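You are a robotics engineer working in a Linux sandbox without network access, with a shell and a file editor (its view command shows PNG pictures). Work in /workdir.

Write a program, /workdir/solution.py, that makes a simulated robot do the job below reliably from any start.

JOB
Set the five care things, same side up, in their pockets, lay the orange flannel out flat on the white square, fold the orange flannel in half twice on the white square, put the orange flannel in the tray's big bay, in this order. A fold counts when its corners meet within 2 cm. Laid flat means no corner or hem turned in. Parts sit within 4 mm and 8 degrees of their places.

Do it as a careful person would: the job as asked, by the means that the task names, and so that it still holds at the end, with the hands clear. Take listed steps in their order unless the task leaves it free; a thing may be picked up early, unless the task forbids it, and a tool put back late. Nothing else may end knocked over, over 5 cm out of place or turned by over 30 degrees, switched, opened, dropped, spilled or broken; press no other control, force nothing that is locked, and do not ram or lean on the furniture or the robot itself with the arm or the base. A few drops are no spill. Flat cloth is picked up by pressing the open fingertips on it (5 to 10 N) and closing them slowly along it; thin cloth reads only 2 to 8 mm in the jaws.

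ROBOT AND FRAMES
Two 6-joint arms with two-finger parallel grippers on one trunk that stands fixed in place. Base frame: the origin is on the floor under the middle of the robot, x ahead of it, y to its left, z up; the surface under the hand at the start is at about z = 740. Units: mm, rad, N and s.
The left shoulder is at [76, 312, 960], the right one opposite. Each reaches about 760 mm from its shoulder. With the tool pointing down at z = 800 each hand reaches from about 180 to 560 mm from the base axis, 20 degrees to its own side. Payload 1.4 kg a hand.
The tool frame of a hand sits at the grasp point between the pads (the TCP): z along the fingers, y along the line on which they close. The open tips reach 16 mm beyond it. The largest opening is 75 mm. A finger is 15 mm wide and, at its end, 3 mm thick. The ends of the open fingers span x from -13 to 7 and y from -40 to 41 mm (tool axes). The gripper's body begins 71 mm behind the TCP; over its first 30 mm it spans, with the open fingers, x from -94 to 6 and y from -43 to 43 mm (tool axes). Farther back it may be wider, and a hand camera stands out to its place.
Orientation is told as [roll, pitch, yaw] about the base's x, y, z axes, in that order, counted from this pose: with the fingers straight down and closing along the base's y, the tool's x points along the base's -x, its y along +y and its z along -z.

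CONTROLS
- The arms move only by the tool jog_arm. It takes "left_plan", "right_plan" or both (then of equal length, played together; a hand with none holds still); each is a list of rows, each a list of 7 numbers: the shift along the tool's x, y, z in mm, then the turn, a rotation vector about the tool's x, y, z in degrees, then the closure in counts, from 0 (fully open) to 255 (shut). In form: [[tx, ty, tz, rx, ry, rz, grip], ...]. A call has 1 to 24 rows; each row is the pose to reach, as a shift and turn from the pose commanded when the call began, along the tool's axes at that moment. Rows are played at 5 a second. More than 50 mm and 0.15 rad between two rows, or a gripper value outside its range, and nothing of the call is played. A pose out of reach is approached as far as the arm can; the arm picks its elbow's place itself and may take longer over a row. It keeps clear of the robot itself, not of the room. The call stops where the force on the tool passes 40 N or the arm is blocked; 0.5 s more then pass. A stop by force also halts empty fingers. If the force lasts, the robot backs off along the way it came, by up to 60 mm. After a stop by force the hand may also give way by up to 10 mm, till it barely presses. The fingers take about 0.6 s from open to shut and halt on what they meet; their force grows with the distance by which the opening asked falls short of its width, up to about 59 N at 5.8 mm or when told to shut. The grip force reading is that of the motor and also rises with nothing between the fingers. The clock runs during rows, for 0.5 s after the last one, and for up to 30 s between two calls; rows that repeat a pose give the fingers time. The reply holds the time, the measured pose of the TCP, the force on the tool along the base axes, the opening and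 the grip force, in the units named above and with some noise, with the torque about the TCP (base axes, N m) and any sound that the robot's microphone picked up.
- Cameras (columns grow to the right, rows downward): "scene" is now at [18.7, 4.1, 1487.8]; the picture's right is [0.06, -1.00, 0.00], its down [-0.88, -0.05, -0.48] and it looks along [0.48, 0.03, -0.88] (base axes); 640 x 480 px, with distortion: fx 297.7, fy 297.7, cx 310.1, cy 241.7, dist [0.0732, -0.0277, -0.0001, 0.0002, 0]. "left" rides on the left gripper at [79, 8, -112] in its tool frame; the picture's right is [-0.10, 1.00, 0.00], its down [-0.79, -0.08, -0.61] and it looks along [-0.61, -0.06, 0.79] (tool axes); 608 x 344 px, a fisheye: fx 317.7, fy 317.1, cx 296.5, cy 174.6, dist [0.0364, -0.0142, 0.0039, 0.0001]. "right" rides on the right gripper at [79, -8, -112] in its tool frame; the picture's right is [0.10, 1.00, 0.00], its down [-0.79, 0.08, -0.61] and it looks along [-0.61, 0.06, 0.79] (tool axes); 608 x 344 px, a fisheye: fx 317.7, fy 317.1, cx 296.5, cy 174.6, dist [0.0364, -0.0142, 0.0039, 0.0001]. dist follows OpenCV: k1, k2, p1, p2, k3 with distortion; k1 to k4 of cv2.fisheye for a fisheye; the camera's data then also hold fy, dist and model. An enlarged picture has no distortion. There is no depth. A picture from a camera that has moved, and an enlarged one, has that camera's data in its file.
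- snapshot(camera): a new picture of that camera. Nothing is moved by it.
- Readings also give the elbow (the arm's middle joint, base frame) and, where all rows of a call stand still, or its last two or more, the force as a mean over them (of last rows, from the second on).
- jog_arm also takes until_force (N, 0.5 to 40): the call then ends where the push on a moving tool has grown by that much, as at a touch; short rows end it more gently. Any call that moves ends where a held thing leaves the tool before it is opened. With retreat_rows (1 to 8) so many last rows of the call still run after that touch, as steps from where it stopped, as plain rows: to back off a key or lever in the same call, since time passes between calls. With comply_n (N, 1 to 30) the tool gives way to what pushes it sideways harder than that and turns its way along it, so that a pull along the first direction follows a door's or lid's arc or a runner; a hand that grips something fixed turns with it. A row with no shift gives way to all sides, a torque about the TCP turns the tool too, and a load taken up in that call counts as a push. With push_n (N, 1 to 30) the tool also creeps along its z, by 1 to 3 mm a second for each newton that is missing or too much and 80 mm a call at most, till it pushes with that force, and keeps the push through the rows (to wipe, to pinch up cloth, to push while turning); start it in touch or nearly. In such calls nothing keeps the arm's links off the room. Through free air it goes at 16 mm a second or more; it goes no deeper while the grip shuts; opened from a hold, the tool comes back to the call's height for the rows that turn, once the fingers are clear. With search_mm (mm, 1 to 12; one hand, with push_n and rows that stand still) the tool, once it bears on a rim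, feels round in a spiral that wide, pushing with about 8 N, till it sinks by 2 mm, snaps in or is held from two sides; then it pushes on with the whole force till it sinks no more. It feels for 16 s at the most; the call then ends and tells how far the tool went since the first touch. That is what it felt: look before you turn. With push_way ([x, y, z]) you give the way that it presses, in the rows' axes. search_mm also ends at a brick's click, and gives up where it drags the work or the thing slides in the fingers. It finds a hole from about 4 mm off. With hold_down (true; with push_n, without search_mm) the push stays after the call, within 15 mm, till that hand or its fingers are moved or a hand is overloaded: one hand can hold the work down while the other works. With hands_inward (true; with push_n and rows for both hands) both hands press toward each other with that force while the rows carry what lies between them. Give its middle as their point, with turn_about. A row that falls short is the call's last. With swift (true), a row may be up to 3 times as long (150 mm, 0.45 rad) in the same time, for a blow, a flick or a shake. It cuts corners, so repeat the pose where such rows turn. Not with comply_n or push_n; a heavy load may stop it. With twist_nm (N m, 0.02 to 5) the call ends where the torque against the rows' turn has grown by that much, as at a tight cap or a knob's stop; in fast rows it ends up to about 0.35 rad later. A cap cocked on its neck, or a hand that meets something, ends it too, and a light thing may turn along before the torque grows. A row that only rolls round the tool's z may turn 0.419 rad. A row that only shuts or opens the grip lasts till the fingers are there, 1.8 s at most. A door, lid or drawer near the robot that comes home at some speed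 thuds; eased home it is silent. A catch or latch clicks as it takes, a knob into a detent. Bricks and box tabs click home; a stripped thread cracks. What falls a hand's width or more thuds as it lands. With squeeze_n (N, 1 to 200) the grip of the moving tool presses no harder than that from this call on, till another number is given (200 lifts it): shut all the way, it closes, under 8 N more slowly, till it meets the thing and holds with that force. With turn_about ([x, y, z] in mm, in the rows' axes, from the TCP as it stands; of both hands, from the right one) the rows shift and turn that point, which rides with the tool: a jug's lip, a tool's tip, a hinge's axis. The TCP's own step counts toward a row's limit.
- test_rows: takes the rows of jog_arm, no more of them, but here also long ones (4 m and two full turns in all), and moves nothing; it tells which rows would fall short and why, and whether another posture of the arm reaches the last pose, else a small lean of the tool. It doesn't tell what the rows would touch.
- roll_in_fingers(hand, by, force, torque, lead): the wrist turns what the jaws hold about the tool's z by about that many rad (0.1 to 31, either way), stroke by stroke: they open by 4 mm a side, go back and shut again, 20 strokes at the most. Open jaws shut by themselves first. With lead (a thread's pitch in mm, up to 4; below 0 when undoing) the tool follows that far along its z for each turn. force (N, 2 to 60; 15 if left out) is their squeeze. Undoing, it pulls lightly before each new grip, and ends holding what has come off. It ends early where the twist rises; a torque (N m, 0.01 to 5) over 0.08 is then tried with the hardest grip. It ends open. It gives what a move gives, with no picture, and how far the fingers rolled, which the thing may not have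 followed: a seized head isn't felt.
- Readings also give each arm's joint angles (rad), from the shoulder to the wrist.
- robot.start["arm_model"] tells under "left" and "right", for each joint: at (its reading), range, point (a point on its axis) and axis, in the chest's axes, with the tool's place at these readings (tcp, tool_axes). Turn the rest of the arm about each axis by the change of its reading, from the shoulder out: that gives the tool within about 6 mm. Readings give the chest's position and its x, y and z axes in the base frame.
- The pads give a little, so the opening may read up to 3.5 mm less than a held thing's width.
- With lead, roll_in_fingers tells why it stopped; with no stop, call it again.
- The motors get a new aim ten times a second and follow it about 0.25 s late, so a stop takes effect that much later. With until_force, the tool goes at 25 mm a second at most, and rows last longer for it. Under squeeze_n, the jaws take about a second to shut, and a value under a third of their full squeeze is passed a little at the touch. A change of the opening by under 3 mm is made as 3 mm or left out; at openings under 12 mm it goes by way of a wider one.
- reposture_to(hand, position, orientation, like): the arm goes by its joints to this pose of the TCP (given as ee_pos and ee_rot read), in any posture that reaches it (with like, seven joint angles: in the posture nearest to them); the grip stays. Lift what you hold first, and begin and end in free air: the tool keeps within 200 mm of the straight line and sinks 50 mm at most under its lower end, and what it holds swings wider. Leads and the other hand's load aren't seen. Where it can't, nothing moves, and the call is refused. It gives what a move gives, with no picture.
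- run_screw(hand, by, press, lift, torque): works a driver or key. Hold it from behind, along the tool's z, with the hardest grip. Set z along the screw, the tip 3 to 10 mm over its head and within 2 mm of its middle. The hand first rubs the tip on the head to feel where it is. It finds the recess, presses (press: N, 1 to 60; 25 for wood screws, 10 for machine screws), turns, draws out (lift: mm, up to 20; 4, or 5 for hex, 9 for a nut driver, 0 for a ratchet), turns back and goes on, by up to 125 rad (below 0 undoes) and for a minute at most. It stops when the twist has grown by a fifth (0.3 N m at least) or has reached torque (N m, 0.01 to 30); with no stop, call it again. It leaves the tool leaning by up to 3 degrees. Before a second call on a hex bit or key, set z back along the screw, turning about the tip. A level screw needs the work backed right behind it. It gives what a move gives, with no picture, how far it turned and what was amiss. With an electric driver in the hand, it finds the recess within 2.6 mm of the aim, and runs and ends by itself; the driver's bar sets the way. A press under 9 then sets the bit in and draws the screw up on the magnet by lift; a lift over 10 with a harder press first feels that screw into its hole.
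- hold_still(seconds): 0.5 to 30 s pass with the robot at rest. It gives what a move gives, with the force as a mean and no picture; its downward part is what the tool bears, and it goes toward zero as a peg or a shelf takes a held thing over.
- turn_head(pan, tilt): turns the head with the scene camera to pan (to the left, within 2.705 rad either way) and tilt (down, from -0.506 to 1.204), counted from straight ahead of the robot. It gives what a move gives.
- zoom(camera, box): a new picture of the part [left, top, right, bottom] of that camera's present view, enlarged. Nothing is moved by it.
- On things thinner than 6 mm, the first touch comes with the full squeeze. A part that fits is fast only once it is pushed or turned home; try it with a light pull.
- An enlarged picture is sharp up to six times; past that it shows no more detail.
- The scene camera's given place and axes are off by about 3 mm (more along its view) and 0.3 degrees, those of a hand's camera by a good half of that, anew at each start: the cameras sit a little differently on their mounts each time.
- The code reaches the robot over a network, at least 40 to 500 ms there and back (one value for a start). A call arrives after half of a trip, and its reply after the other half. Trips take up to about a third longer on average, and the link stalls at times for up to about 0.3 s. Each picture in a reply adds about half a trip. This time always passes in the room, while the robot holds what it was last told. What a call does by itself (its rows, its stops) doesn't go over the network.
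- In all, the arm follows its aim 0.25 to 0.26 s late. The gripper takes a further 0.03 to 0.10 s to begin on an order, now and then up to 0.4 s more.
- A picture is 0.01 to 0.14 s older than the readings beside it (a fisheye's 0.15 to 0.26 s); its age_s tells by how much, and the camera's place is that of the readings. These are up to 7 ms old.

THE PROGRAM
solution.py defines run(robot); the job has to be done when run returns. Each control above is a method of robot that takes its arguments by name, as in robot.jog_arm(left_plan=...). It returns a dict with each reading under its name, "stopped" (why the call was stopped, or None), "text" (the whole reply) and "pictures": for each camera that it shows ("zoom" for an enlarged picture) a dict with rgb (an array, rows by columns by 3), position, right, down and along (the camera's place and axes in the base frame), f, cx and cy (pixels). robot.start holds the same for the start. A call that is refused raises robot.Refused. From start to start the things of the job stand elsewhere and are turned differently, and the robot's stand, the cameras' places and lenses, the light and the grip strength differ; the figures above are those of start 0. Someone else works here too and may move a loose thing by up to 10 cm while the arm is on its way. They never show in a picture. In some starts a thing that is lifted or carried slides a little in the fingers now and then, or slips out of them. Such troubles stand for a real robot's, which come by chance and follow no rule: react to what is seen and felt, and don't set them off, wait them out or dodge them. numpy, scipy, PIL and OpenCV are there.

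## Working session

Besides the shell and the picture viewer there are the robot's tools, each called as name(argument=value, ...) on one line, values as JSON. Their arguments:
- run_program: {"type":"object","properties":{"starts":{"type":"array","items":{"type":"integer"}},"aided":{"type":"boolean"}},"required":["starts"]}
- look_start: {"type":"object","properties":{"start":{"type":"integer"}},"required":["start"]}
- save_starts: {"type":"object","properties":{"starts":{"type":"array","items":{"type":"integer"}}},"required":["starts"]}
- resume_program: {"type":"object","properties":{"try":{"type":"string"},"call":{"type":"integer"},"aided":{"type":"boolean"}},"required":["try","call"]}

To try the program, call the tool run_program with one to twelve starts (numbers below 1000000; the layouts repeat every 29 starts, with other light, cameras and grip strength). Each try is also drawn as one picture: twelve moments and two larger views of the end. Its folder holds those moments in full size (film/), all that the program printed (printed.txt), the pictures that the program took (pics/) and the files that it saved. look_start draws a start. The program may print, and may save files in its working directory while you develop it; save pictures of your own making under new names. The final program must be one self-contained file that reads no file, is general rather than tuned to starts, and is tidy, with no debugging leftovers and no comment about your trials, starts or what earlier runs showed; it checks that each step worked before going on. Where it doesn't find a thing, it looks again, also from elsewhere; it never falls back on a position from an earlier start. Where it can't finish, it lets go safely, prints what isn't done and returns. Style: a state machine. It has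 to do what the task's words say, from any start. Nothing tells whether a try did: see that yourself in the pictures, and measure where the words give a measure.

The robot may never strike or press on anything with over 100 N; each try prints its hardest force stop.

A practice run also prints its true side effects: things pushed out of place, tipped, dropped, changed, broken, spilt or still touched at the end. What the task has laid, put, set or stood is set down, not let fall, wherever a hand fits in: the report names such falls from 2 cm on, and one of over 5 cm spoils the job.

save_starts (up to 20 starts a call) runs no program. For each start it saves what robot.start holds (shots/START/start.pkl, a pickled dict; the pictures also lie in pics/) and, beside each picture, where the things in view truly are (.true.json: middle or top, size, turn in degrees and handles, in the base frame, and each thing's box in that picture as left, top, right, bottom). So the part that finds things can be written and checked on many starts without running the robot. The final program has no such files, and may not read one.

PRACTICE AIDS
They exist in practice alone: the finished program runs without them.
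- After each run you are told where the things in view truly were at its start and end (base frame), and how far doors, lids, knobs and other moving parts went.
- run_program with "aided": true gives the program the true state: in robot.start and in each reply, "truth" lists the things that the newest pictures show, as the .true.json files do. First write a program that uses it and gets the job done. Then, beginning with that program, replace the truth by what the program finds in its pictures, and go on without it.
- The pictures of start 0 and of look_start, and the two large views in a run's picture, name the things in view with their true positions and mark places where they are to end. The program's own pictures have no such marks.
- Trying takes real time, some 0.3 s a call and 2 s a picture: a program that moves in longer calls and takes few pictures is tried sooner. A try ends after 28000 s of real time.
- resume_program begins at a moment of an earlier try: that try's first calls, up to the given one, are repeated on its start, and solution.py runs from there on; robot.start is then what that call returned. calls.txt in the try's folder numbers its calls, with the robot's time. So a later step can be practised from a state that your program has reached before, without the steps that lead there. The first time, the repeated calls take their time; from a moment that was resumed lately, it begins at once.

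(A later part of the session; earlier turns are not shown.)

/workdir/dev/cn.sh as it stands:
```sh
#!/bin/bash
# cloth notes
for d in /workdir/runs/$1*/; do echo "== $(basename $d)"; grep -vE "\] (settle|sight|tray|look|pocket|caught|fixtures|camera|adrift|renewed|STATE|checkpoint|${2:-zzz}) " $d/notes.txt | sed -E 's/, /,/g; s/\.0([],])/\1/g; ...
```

View /workdir/v/o.png

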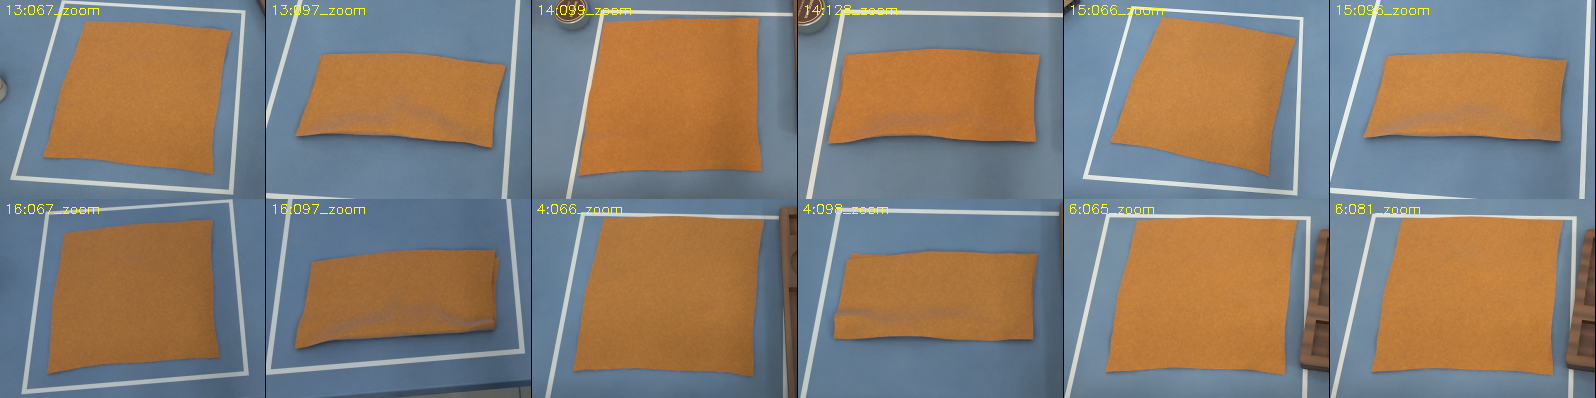

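```bash
cd /workdir && ls src dev runs | head -150 && wc -l src/*.py && cat src/l_folder.py
```

```text
dev:
c1.py
c2.py
cal.pkl
classic_folder.py
cn.sh
cs.sh
data.py
dry.py
e10.py
e11.py
e12.py
e2.py
e3.py
e4.py
e5.py
e6.py
e7.py
e8.py
e9.py
exp_head.py
fake.py
handfit.py
l1.py
l2.py
l3.py
l4.py
l5.py
l6.py
l7.py
log0.py
logger.py
main.py
mk.sh
multi.py
n.sh
nt.sh
old_folder.py
old_kin.py
peek.py
plan_all.py
shape.py
show.py
show2.py
t1.py
t10.py
t2.py
t3.py
t4.py
t5.py
t6.py
t7.py
t8.py
t9.py
things.py
trace.py
util.py
x1.py
zip_folder.py

runs:
003_start22
004_start0
005_start0
005_start13
005_start23
006_start0
007_start0
008_start0
009_start0
010_start0
011_start0
012_start29
013_start0
013_start29
013_start58
013_start87
014_start0
014_start29
014_start58
015_start0
015_start29
015_start58
015_start87
016_start87
017_start87
018_start87
019_start87
020_start0
020_start29
020_start58
020_start87
021_start87
022_start87
023_start87
024_start87
025_start0
025_start29
025_start58
025_start87
026_start87
027_start87
028_start87
029_start87
030_start87
031_start87
032_start87
033_start87
034_start87
035_start87
036_start10
036_start17
036_start20
036_start22
036_start24
036_start28
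037_start8
038_start8
039_start20
039_start8
040_start20
040_start22
040_start4
040_start8
041_start10
041_start13
041_start4
041_start8
042_start16
043_start13
043_start15
043_start24
043_start6
044_start13
045_start0
045_start15
045_start23
045_start4
046_start10
046_start13
046_start15
046_start16
046_start21
046_start23
047_start15
047_start16
047_start25
048_start15
048_start6
049_start6
   117 src/a_geom.py
    79 src/b_kin.py
   174 src/c_edges.py
   122 src/d_shapes.py
   286 src/e_arm.py
   177 src/f_scene.py
   369 src/g_plan.py
   123 src/h_survey.py
   166 src/i_hands.py
   213 src/j_porter.py
    96 src/k_flannel.py
   196 src/l_folder.py
   114 src/z_main.py
  2232 total
def fingertips(point, height, yaw, tilt=0.0, lean=0.0):
    R = tool_axes(yaw, tilt, lean)
    return pose(R, level(point, height) - R @ TIP)


def scoop(point, height, heading, dip, opening=3.0):
    """The tool's pose with one finger under the other, pointing down by the dip, and the lower tip at the point."""
    middle = toward(heading) * math.sin(dip) * opening / 2
    return fingertips(point + middle, height + math.cos(dip) * opening / 2, heading + math.pi / 2, 0, dip - math.pi / 2)


def hands_apart(one, other):
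    """The gap between two shut hands at these poses."""
    return np.linalg.norm(apply(one, hand_points(5))[:, None] - apply(other, hand_points(5)), axis=-1).min()


TOW = ((175, 122), (145, 105), (118, 93), (90, 78), (60, 57), (30, 32), (0, 6))


class Folder:
    """Spreads the flannel and folds it."""

    PINCH_FORCE, HANG = 10, 145.0

    def __init__(self, hands, head):
        self.hands, self.head, self.table = hands, head, hands.table
        self.left, self.right = hands.arms
        square = self.table.square
        yaw, middle = wrap(yaw_of(square), math.pi / 2), square[:3, 3]
        self.place = flat_pose(*(middle[:2] + np.clip([380, 130] - middle[:2], -18, 18)), yaw)
        self.crease = level([np.clip(330, middle[0] - 120, middle[0]), self.place[1, 3]])
        self.floor = {arm: 0.0 for arm in hands.arms}

    def look(self):
        """The flannel from above."""
        rough = Flannel(self.head.overview(), 4.0)
        low, high = rough.outline.min(0) - 25, rough.outline.max(0) + 25
        flannel = Flannel(self.head.close_up([level([x, y]) for x in (low[0], high[0]) for y in (low[1], high[1])]))
        note('flannel', flannel.corners[:, :2].round(), [round(flannel.slack(p)) for p in ([0,1],[1,2],[2,3],[3,0],[0,2],[1,3])], round(flannel.area ** 0.5), true_cloth())  #D
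        return flannel

    def clear(self, arm, tool, opening):
        """Whether the arm reaches the pose, with the hand clear of all but the table and the flannel."""
        points = apply(tool, hand_points(opening))
        return arm.comfortable(tool) and self.table.clearance(points[points[:, 2] > TABLE + 12], "cloth") > 4

    def stroke(self, arm, start, end, other=None):
        """The plainest way to draw the flannel from one point to another with the fingertips, clear of the other
        hand's stroke; None if there is none."""
        options = itertools.product((0, 0.4, -0.4, 0.9, -0.9, 1.4, -1.4), np.arange(-0.3, 0.8, 0.1))
        for roll, tilt in sorted(options, key=lambda option: abs(option[0]) / 3 + abs(option[1])):
            yaw = arm.bearing((start + end) / 2) + roll
            if all(self.clear(arm, fingertips(point, height, yaw, tilt), 5) for point in (start, end) for height in (0, 50)):
                drag = Drag(arm, fingertips(start, 0, yaw, tilt), end - start, 5.0)
                if other is None or min(hands_apart(shifted(drag.tool, drag.shift * s), shifted(other.tool, other.shift * s))
                                        for s in (0, 1)) > 50:
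                    return drag
        return None

    def strokes(self, starts, ends):
        """Strokes of the right and the left hand, to be made together; None if they can't be."""
        first = self.stroke(self.right, starts[0], ends[0])
        second = first and self.stroke(self.left, starts[1], ends[1], first)
        return second and [first, second]

    def on_its_place(self, flannel):
        return np.linalg.norm(flannel.middle - self.place[:3, 3]) < 24 and abs(flannel.turn - yaw_of(self.place)) < 0.14

    def draw_to_place(self, flannel):
        """Draw a corner at either side toward its place on the square: those that have to lead."""
        starts = flannel.corners - flannel.outward * 24
        ends = apply(self.place, Flannel.CORNERS * (Flannel.SIDE - 24 * math.sqrt(2)))
        need = ((ends - starts) * flannel.outward).sum(1)
        right, left = need[:2].argmax(), 2 + need[2:].argmax()
        drags = self.strokes(starts[[right, left]], ends[[right, left]])
        single = self.stroke(self.right, starts[right], ends[right]) or self.stroke(self.left, starts[left], ends[left])
        note('spread', right, left, drags is not None)  #D
        if not drags and not single:
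            raise Trouble("the flannel is out of reach")
        self.hands.draw(drags or [single], 4)

    def stretch(self, flannel):
        """Draw apart the two corners between which there is most slack."""
        corners = flannel.corners
        for pair in sorted(([0, 2], [1, 3], [0, 1], [3, 2], [0, 3], [1, 2]), key=flannel.slack, reverse=True):
            starts = (corners - flannel.outward * 18)[pair]
            way = unit(corners[pair[1]] - corners[pair[0]]) * (flannel.slack(pair) + 13)
            for share in (0.5, 0.1, 0.9):
                drags = self.strokes(starts, starts + np.outer([-share, 1 - share], way))
                if drags:
                    note('stretch', pair, flannel.slack(pair), share)  #D
                    return self.hands.draw(drags, 4)
        raise Trouble("the flannel is out of reach")

    def check_hold(self, *arms):
        for arm in arms:
            if not 1.0 < arm.opening < 12:
                raise Trouble(f"the flannel is not in the {arm.side} hand")

    def pinch(self, tools):
        """Press the open fingertips on the flannel at these poses, close them together and lift a little."""
        for arm, tool in tools.items():
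            self.hands.press({arm: tool}, self.PINCH_FORCE)
            self.floor[arm] = arm.tip[2] - TABLE
        for _ in range(4):
            rows = 1 + int(max(arm.opening for arm in tools) / 3.8)
            grips = {arm: [*np.linspace(counts(arm.opening), 255, rows + 1)[1:], 255, 255] for arm in tools}
            stopped = play(self.hands.link, {arm: ([arm.aim] * (rows + 2), grips[arm]) for arm in tools}, squeeze_n=200)
            note('pinched', *[arm.opening for arm in tools], stopped)  #D
            if not stopped:
                break
            for arm in tools:
                arm.play([arm.aim] * 4, [counts(arm.opening)] * 4, push_n=self.PINCH_FORCE, push_way=arm.down())
        self.hands.lift_off(tools, 25)
        self.check_hold(*tools)

    def holding(self, arm, point, height, yaw, tilt, lean=0.0):
        """A hand's pose on the ridge. It leans to the right of its heading, by more if its reach demands that."""
        tools = [fingertips(point, height + self.floor[arm], yaw, tilt, -more) for more in lean + np.arange(0, 0.6, 0.04)]
        return next((tool for tool in tools if arm.comfortable(tool)), tools[0])

    def carry(self, stations, step, rest):
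        stopped = self.hands.together({arm: [station[arm] for station in stations] for arm in stations[0]}, step, rest)
        self.check_hold(*stations[0])
        if stopped:
            raise Trouble(stopped)

    def double(self, tilts, yaw, crease, last_yaw):
        """Lift the pinched ridge till the halves hang together, and tow them down so that it becomes a crease at
        the given place. tilts: each hand's at the first and at the last; the hands head along the ridge."""
        tips = np.array([level(arm.tip) for arm in tilts])
        middle, span, trailing = tips.mean(0), np.linalg.norm(tips[0] - tips[-1]) * 1.025, -across(toward(last_yaw))
        top = crease + trailing * TOW[0][0]

        def station(point, height, share, lean):
            heading = yaw + (last_yaw - yaw) * share
            return {arm: self.holding(arm, point + toward(heading) * arm.sign * span / 2, height, heading,
                                      first + (last - first) * share, lean) for arm, (first, last) in tilts.items()}

        self.carry([station(middle, self.HANG, 0, 0)], 14, 1)
        note('hang', (own() - [0, 0, list(tilts)[0].tip[2]])[:, 2].round(), *[arm.opening for arm in tilts])  #D
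        self.carry([station(middle + (top - middle) * s, self.HANG, s, 0.25 * s) for s in np.linspace(0.2, 1, 5)], 14, 4)
        self.carry([station(crease + trailing * run, height, 1, 0.55 - 0.3 * run / TOW[0][0]) for run, height in TOW], 10, 2)
        play(self.hands.link, {arm: ([arm.aim] * 6, [counts(gap) for gap in (8, 15, 22, 30, 30, 30)]) for arm in tilts})
        self.hands.together({arm: [shifted(arm.tool, UP * 52 - trailing * 20)] for arm in tilts}, 10)
        self.hands.park()

    def side_corners(self, arm, near, far):
        """Where the hand's camera sees the two corners at its side of the flannel."""
        flannel, along = Flannel(arm.picture()), unit(far - near)
        seen = [flannel.corner(corner, sense * along + across(along) * arm.sign) for corner, sense in ((near, -1), (far, 1))]
        note('corners', arm.side, [c is not None and (c - k)[:2].round(1).tolist() for c, k in zip(seen, (near, far))])  #D
        if seen[0] is None or seen[1] is None:
            raise Trouble("the flannel is not where it was")
        return np.array(seen)

    def fold_once(self, flannel):
        """Lift the flannel by both ends of its middle line and lay it down doubled, the crease toward the robot."""
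        left, right, corners = self.left, self.right, flannel.corners
        yaw = angle_of(corners[2:].sum(0) - corners[:2].sum(0))
        sides = {right: corners[[0, 1]], left: corners[[3, 2]]}
        insets = {right: toward(yaw) * 15, left: toward(yaw) * -19}
        end = sides[right].mean(0) + insets[right]
        tilts = {right: (right.least_tilt([end, level(end, 135)], yaw, least=0.25) or 0.6, 0.25), left: (-0.1, 0.0)}

        def tools(height):
            return {arm: fingertips(sides[arm].mean(0) + insets[arm], height, yaw, tilts[arm][0]) for arm in sides}

        left.grip = right.grip = counts(55)
        self.hands.travel(tools(55), 4)
        sides = {arm: self.side_corners(arm, *sides[arm]) for arm in sides}
        self.pinch(tools(0))
        for arm, (near, far) in sides.items():
            way = unit(far - near)
            near, far = self.side_corners(arm, near + way * 24, far - way * 24)
            note('uneven', (near + far - 2 * arm.tip) @ way, arm.opening)  #D
        self.double(tilts, angle_of(left.tip - right.tip), self.crease, yaw_of(self.place) + math.pi / 2)

    def strip_ends(self, flannel, corners):
        """The doubled flannel's corners, from the edges of its two ends near the given ones."""
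        right, left = flannel.edge(corners[0], corners[1]), flannel.edge(corners[3], corners[2])
        note('ends', np.array([*right[:2], *left[1::-1]])[:, 1] - corners[:, 1], right[2], left[2])  #D
        if min(right[2], left[2]) < 0.4:
            raise Trouble("the flannel is not where it was")
        return np.array([right[0], right[1], left[1], left[0]])

    def fold_again(self, flannel, gape=70, off=-18, side=0):
        """Lift the doubled flannel by its middle and lay it down doubled again."""
        arm, corners = self.left, flannel.corners
        yaw = angle_of(corners[2:].sum(0) - corners[:2].sum(0)) - math.pi / 2
        arm.grip = counts(gape)
        self.hands.travel({arm: fingertips(corners.mean(0), 110, yaw)}, 4)
        corners = self.strip_ends(Flannel(arm.picture(), 2.0), corners)
        yaw = angle_of(corners[2:].sum(0) - corners[:2].sum(0)) - math.pi / 2
        self.pinch({arm: fingertips(corners.mean(0) + toward(yaw) * off + across(toward(yaw)) * side, 0, yaw)})
        self.double({arm: (0.0, 0.0)}, yaw, self.crease - self.place[:3, 1] * 15, yaw_of(self.place) + math.pi / 2)
```

```bash
cd /workdir && cat src/k_flannel.py && cat dev/c1.py && cat dev/log0.py && cat dev/cs.sh && cat dev/c2.py
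```

```text
def level(point, height=0.0):
    return np.array([point[0], point[1], TABLE + height])


def toward(angle):
    return rot_z(angle)[:, 0]


def angle_of(way):
    return math.atan2(way[1], way[0])


def across(way):
    """The level direction to the left of this one."""
    return np.cross(UP, way)


def enclosed(polygons):
    following = np.roll(polygons, -1, -2)
    return 0.5 * (polygons[..., 0] * following[..., 1] - polygons[..., 1] * following[..., 0]).sum(-1)


class Flannel:
    """The flannel as one picture shows it.

    outline: its edge, laid on the table; rim: the part of that which nothing hides;
    corners: the four that span most of it, near right, far right, far left and near left."""

    SIDE = 252.0
    CORNERS = np.array([[-1, -1, 0], [1, -1, 0], [1, 1, 0], [-1, 1, 0]]) / 2

    def __init__(self, view, height=1.5):
        self.view, mask = view, cloth_mask(view)
        contours = cv2.findContours(cv2.morphologyEx(mask, cv2.MORPH_OPEN, np.ones((3, 3))), cv2.RETR_EXTERNAL, cv2.CHAIN_APPROX_NONE)[0]
        contours = sorted((c[:, 0].astype(float) for c in contours if len(c) > 120), key=len, reverse=True)
        if not contours:
            raise Trouble("the flannel is not to be seen")
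        colours = tints(view)
        grey = np.uint8((colours[..., 1] < -0.13) & (colours[..., 2] < 0) & (mask == 0)) * 255
        hidden = cv2.morphologyEx(grey, cv2.MORPH_OPEN, np.ones((7, 7))) | getattr(view, "hidden", 0)
        pixels = np.vstack(contours)
        self.seen = view.inside(pixels, 3) & (sample(cv2.dilate(hidden, np.ones((9, 9))), pixels) == 0)
        self.points = view.on_plane(pixels, TABLE + height) - UP * height
        self.outline, self.rim = self.points[:len(contours[0])], self.points[self.seen]
        self.area = abs(enclosed(self.outline))
        self.corners = self.widest_corners()
        self.middle = self.corners.mean(0)

    def widest_corners(self):
        hull = cv2.approxPolyDP(cv2.convexHull(np.float32(self.outline[:, :2])), 0.8, True)[:, 0].astype(float)
        if len(hull) < 4:
            raise Trouble("the flannel is not to be seen")
        quads = hull[np.array(list(itertools.combinations(range(len(hull)), 4)))]
        quad = quads[np.abs(enclosed(quads)).argmax()]
        quad = quad if enclosed(quad) > 0 else quad[::-1]
        quad = max((np.roll(quad, i, 0) for i in range(4)), key=lambda q: (q * self.CORNERS[:, :2]).sum())
        return np.array([level(corner) for corner in quad])

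    def edge(self, first, last, reach=14.0):
        """The straight edge near the line between two points: its two ends, and the share of it that is seen."""
        length, way = np.linalg.norm(last - first), unit(last - first)
        s, d = (self.rim - first) @ way / length, (self.rim - first) @ across(way)
        near = (s > 0.05) & (s < 0.95) & (np.abs(d) < reach * 1.5)
        terms, d, ends = np.stack([1 - s[near], s[near]], 1), d[near], np.zeros(2)
        for scale in (reach, reach / 2, reach / 4, 2.0, 1.5):
            weighted = terms.T / (1 + ((d - terms @ ends) / scale) ** 2) ** 2
            ends = np.linalg.solve(weighted @ terms + 0.2 * np.array([[1.1, -1], [-1, 1.1]]), weighted @ d)
        share = len(np.unique((s[near][np.abs(d - terms @ ends) < 3] * 20).astype(int))) / 18
        return first + across(way) * ends[0], last + across(way) * ends[1], share

    def corner(self, near, outward, reach=30.0):
        """The corner near a point that sticks out in the given direction; None if it doesn't show."""
        close = np.linalg.norm(self.points - near, axis=1) < reach
        best = np.where(close, self.points @ outward, -np.inf).argmax()
        found = close[best] and self.seen[best] and np.linalg.norm(self.points[best] - near) < reach - 3
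        return self.points[best] if found else None

    @property
    def outward(self):
        """For each corner, the way in which it points."""
        corners = self.corners
        return np.array([unit(unit(corners[i] - corners[i - 1]) + unit(corners[i] - corners[i - 3])) for i in range(4)])

    @property
    def turn(self):
        offsets = self.corners - self.middle
        return math.atan2(np.cross(self.CORNERS, offsets)[:, 2].sum(), (self.CORNERS * offsets).sum())

    def slack(self, pair):
        """By how much two corners lie nearer to each other than those of the flat flannel."""
        return np.linalg.norm(np.diff(self.CORNERS[pair], axis=0)) * self.SIDE - np.linalg.norm(np.diff(self.corners[pair], axis=0))

    def is_flat(self, slack):
        """Whether it lies spread out, short of its full size by no more than the slack."""
        pairs = itertools.combinations(range(4), 2)
        return max(self.slack(list(pair)) for pair in pairs) < slack and self.area > (self.SIDE - slack) ** 2
@guarded
def run(robot):
    j=Job(robot); JOB[:]=[j]; j.find(); f=j.folder=Folder(j.hands,j.head)
    for i in range(7):
        fl=f.look()
        if not f.on_its_place(fl): f.draw_to_place(fl)
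        elif not fl.is_flat(8): f.stretch(fl)
        else: break
        j.hands.park()
    checkpoint('flat')
    f.fold_once(fl); fl=f.look(); checkpoint('f1')
    f.fold_again(fl); f.look(); checkpoint('f2')
import pickle, io
LOG=[]; NOTES=[]
_call=Link.call
def _logged(self,name,**k):
    r=_call(self,name,**k)
    rec={a:b for a,b in r.items() if a!='pictures'}
    if r.get('pictures'):
        rec['pictures']={c:{a:b for a,b in p.items() if a!='rgb'} for c,p in r['pictures'].items()}
    LOG.append((name,k,rec))
    return r
Link.call=_logged
def note(*a):
    NOTES.append(f'[{len(LOG)}] '+' '.join(str(np.round(x,2).tolist()) if isinstance(x,(np.ndarray,np.floating,float)) else str(x) for x in a))
def dump(robot,extra=None):
    open('notes.txt','w').write('\n'.join(NOTES)+'\n')
    pickle.dump(({a:b for a,b in robot.start.items() if a!='pictures'},LOG,extra),open('log.pkl','wb'))
def guarded(body):
    def run(robot):
        try: body(robot)
        except Exception:
            import traceback; note(traceback.format_exc()); print('EXC')
        finally: dump(robot)
    return run
def truth_of(r,name):
    return [t for t in r['truth'] if name in t['name']]
def last_truth():
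    for n,k,r in LOG[::-1]:
        if r.get('truth') and r.get('pictures'): return r['truth']
def true_miss(p):
    t=last_truth()
    if not t: return ''
    key=p.kind.name.split()[-1]; tray=[x for x in t if 'care tray' in x['name']]
    c=[x for x in t if key in x['name'] and 'goal' not in x['name']]
    if not c or not tray: return 'no truth'
    T=flat_pose(*tray[0]['centre'][:2],math.radians(tray[0]['yaw']))
    m=min((apply(inverse(T),x['centre'])-[*p.leg.pocket,POCKET_FLOOR+p.kind.height/2] for x in c),key=np.linalg.norm)
    return 'TRUE '+str(m.round(1))
def true_cloth():
    t=last_truth(); c=[x for x in t or [] if 'orange' in x['name'] and 'own_corners' in x]
    if not c: return ''
    C=np.array(c[0]['own_corners']); g=lambda i,j:(C[j]-C[i])[:2].round().astype(int).tolist()
    if np.linalg.norm(C[0]-C[2])<90: return f'TRUE2 max {max(np.linalg.norm(a-b) for a in C for b in C):.0f} rel {g(0,1)} {g(0,2)} {g(0,3)} at {C[0].round().tolist()}'
    if np.linalg.norm(C[0]-C[1])<70: return f'TRUE1 gaps {g(0,1)} {g(3,2)} at {C[[0,3]].round().tolist()}'
    return 'TRUE '+str(C[:,:2].round().astype(int).tolist())
JOB=[]; BASE=[0]
def checkpoint(name):
    job=JOB[0]; robot=job.link.robot; job.link.robot=None
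    import sys,types
    class P(pickle.Pickler):
        def persistent_id(s,o):
            if isinstance(o,Kind): return ('kind',KINDS.index(o.upright),o.upright.lying.index(o) if o is not o.upright else -1)
        def reducer_override(s,o):
            if type(o).__name__ in globals() and globals()[type(o).__name__] is type(o) and hasattr(o,'__dict__') and type(o).__name__!='Rotation':
                return (types.SimpleNamespace,(),{**o.__dict__,'_cls':type(o).__name__})
            return NotImplemented
    P(open(f'ck_{name}.pkl','wb')).dump(job); job.link.robot=robot; note('checkpoint',name,BASE[0]+len(LOG))
def resume(robot,path):
    import types
    class U(pickle.Unpickler):
        def persistent_load(s,p): return KINDS[p[1]] if p[2]<0 else KINDS[p[1]].lying[p[2]]
        def find_class(s,m,n): return Box if n=='SimpleNamespace' else super().find_class(m,n)
    class Box:
        def __setstate__(s,d): d=dict(d); s.__class__=globals()[d.pop('_cls')]; s.__dict__.update(d)
    job=U(open(path,'rb')).load(); job.link.robot=robot; JOB[:]=[job]; return job
def snap(p,r=110):
    JOB[0].head.close_up([level(p)+[x,y,0] for x in (-r*.75,r*.75) for y in (-r,r)]); note('snap',true_cloth())
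def variant(first):
    import glob,os
    return int(os.path.basename(sorted(glob.glob('/workdir/runs/*'))[-1])[:3])-first
def own():
    JOB[0].head.overview()
    return np.array([x for x in last_truth() if 'orange' in x['name'] and 'own_corners' in x][0]['own_corners'])
def tipshot(arm,r=40):
    v=arm.picture(); u=v.project(arm.tip[None])[0]
    JOB[0].link.call('zoom',camera=arm.side,box=[int(u[0]-r*4/3),int(u[1]-r),int(u[0]+r*4/3),int(u[1]+r)])
def let_go(self):
    L=self.left; L.set_opening(24,4,2); L.move(shifted(L.tool,[-22,0,6]),shifted(L.tool,[-25,0,50]),step=8); self.hands.park()
#!/bin/bash
/workdir/dev/cn.sh "$1" "pressed|drawn|corners|spread|${2:-zzz}" ${3:-22} 170 | sed -E 's/flannel \[\[[^T]*\]\] /fl /; s/ at \[.*//; s/TRUE \[.*//; s/ None$//' | grep -v "fl \[10" | cut -d' ' -f2- | tr '\n' '|' | sed -E 's/\|([0-9]+_start)/\n\1/g'; echo
@guarded
def run(robot):
    j=resume(robot,'/workdir/runs/058_start4/ck_f1.pkl'); self=j.folder; L=self.left
    op,F,off=[(55,10,0),(70,10,-20),(70,14,15)][variant(60)]
    let_go(self); C=self.look().corners; u=unit(C[1]+C[2]-C[0]-C[3]); p=C.mean(0)+u*off; yaw=angle_of(u)
    L.grip=counts(op); self.hands.press({L:fingertips(p,0,yaw)},F)
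    st=L.set_opening(0,18,2,squeeze_n=200); note(L.opening,st)
    self.hands.lift_off([L],25); note(L.opening)
    L.move(fingertips(p,150,yaw),step=10,rest=2); snap(level(p,60),140); note(L.opening,own()-L.tip)
    top=level([490,150]); yaw=-math.pi/2; v=toward(math.pi)
    L.move(fingertips(top,150,yaw),step=14,rest=4); snap(level(top,80),120)
    for part in (TOW[:3],TOW[3:]):
        L.move(*[fingertips(top+v*150*s,6+117*up,yaw,0,.5*s) for s,up in part],step=10,rest=2); snap(top+v*60,120)
    L.set_opening(30,4,2); L.move(shifted(L.tool,UP*52+v*10),step=10); self.hands.park(); self.look()
```

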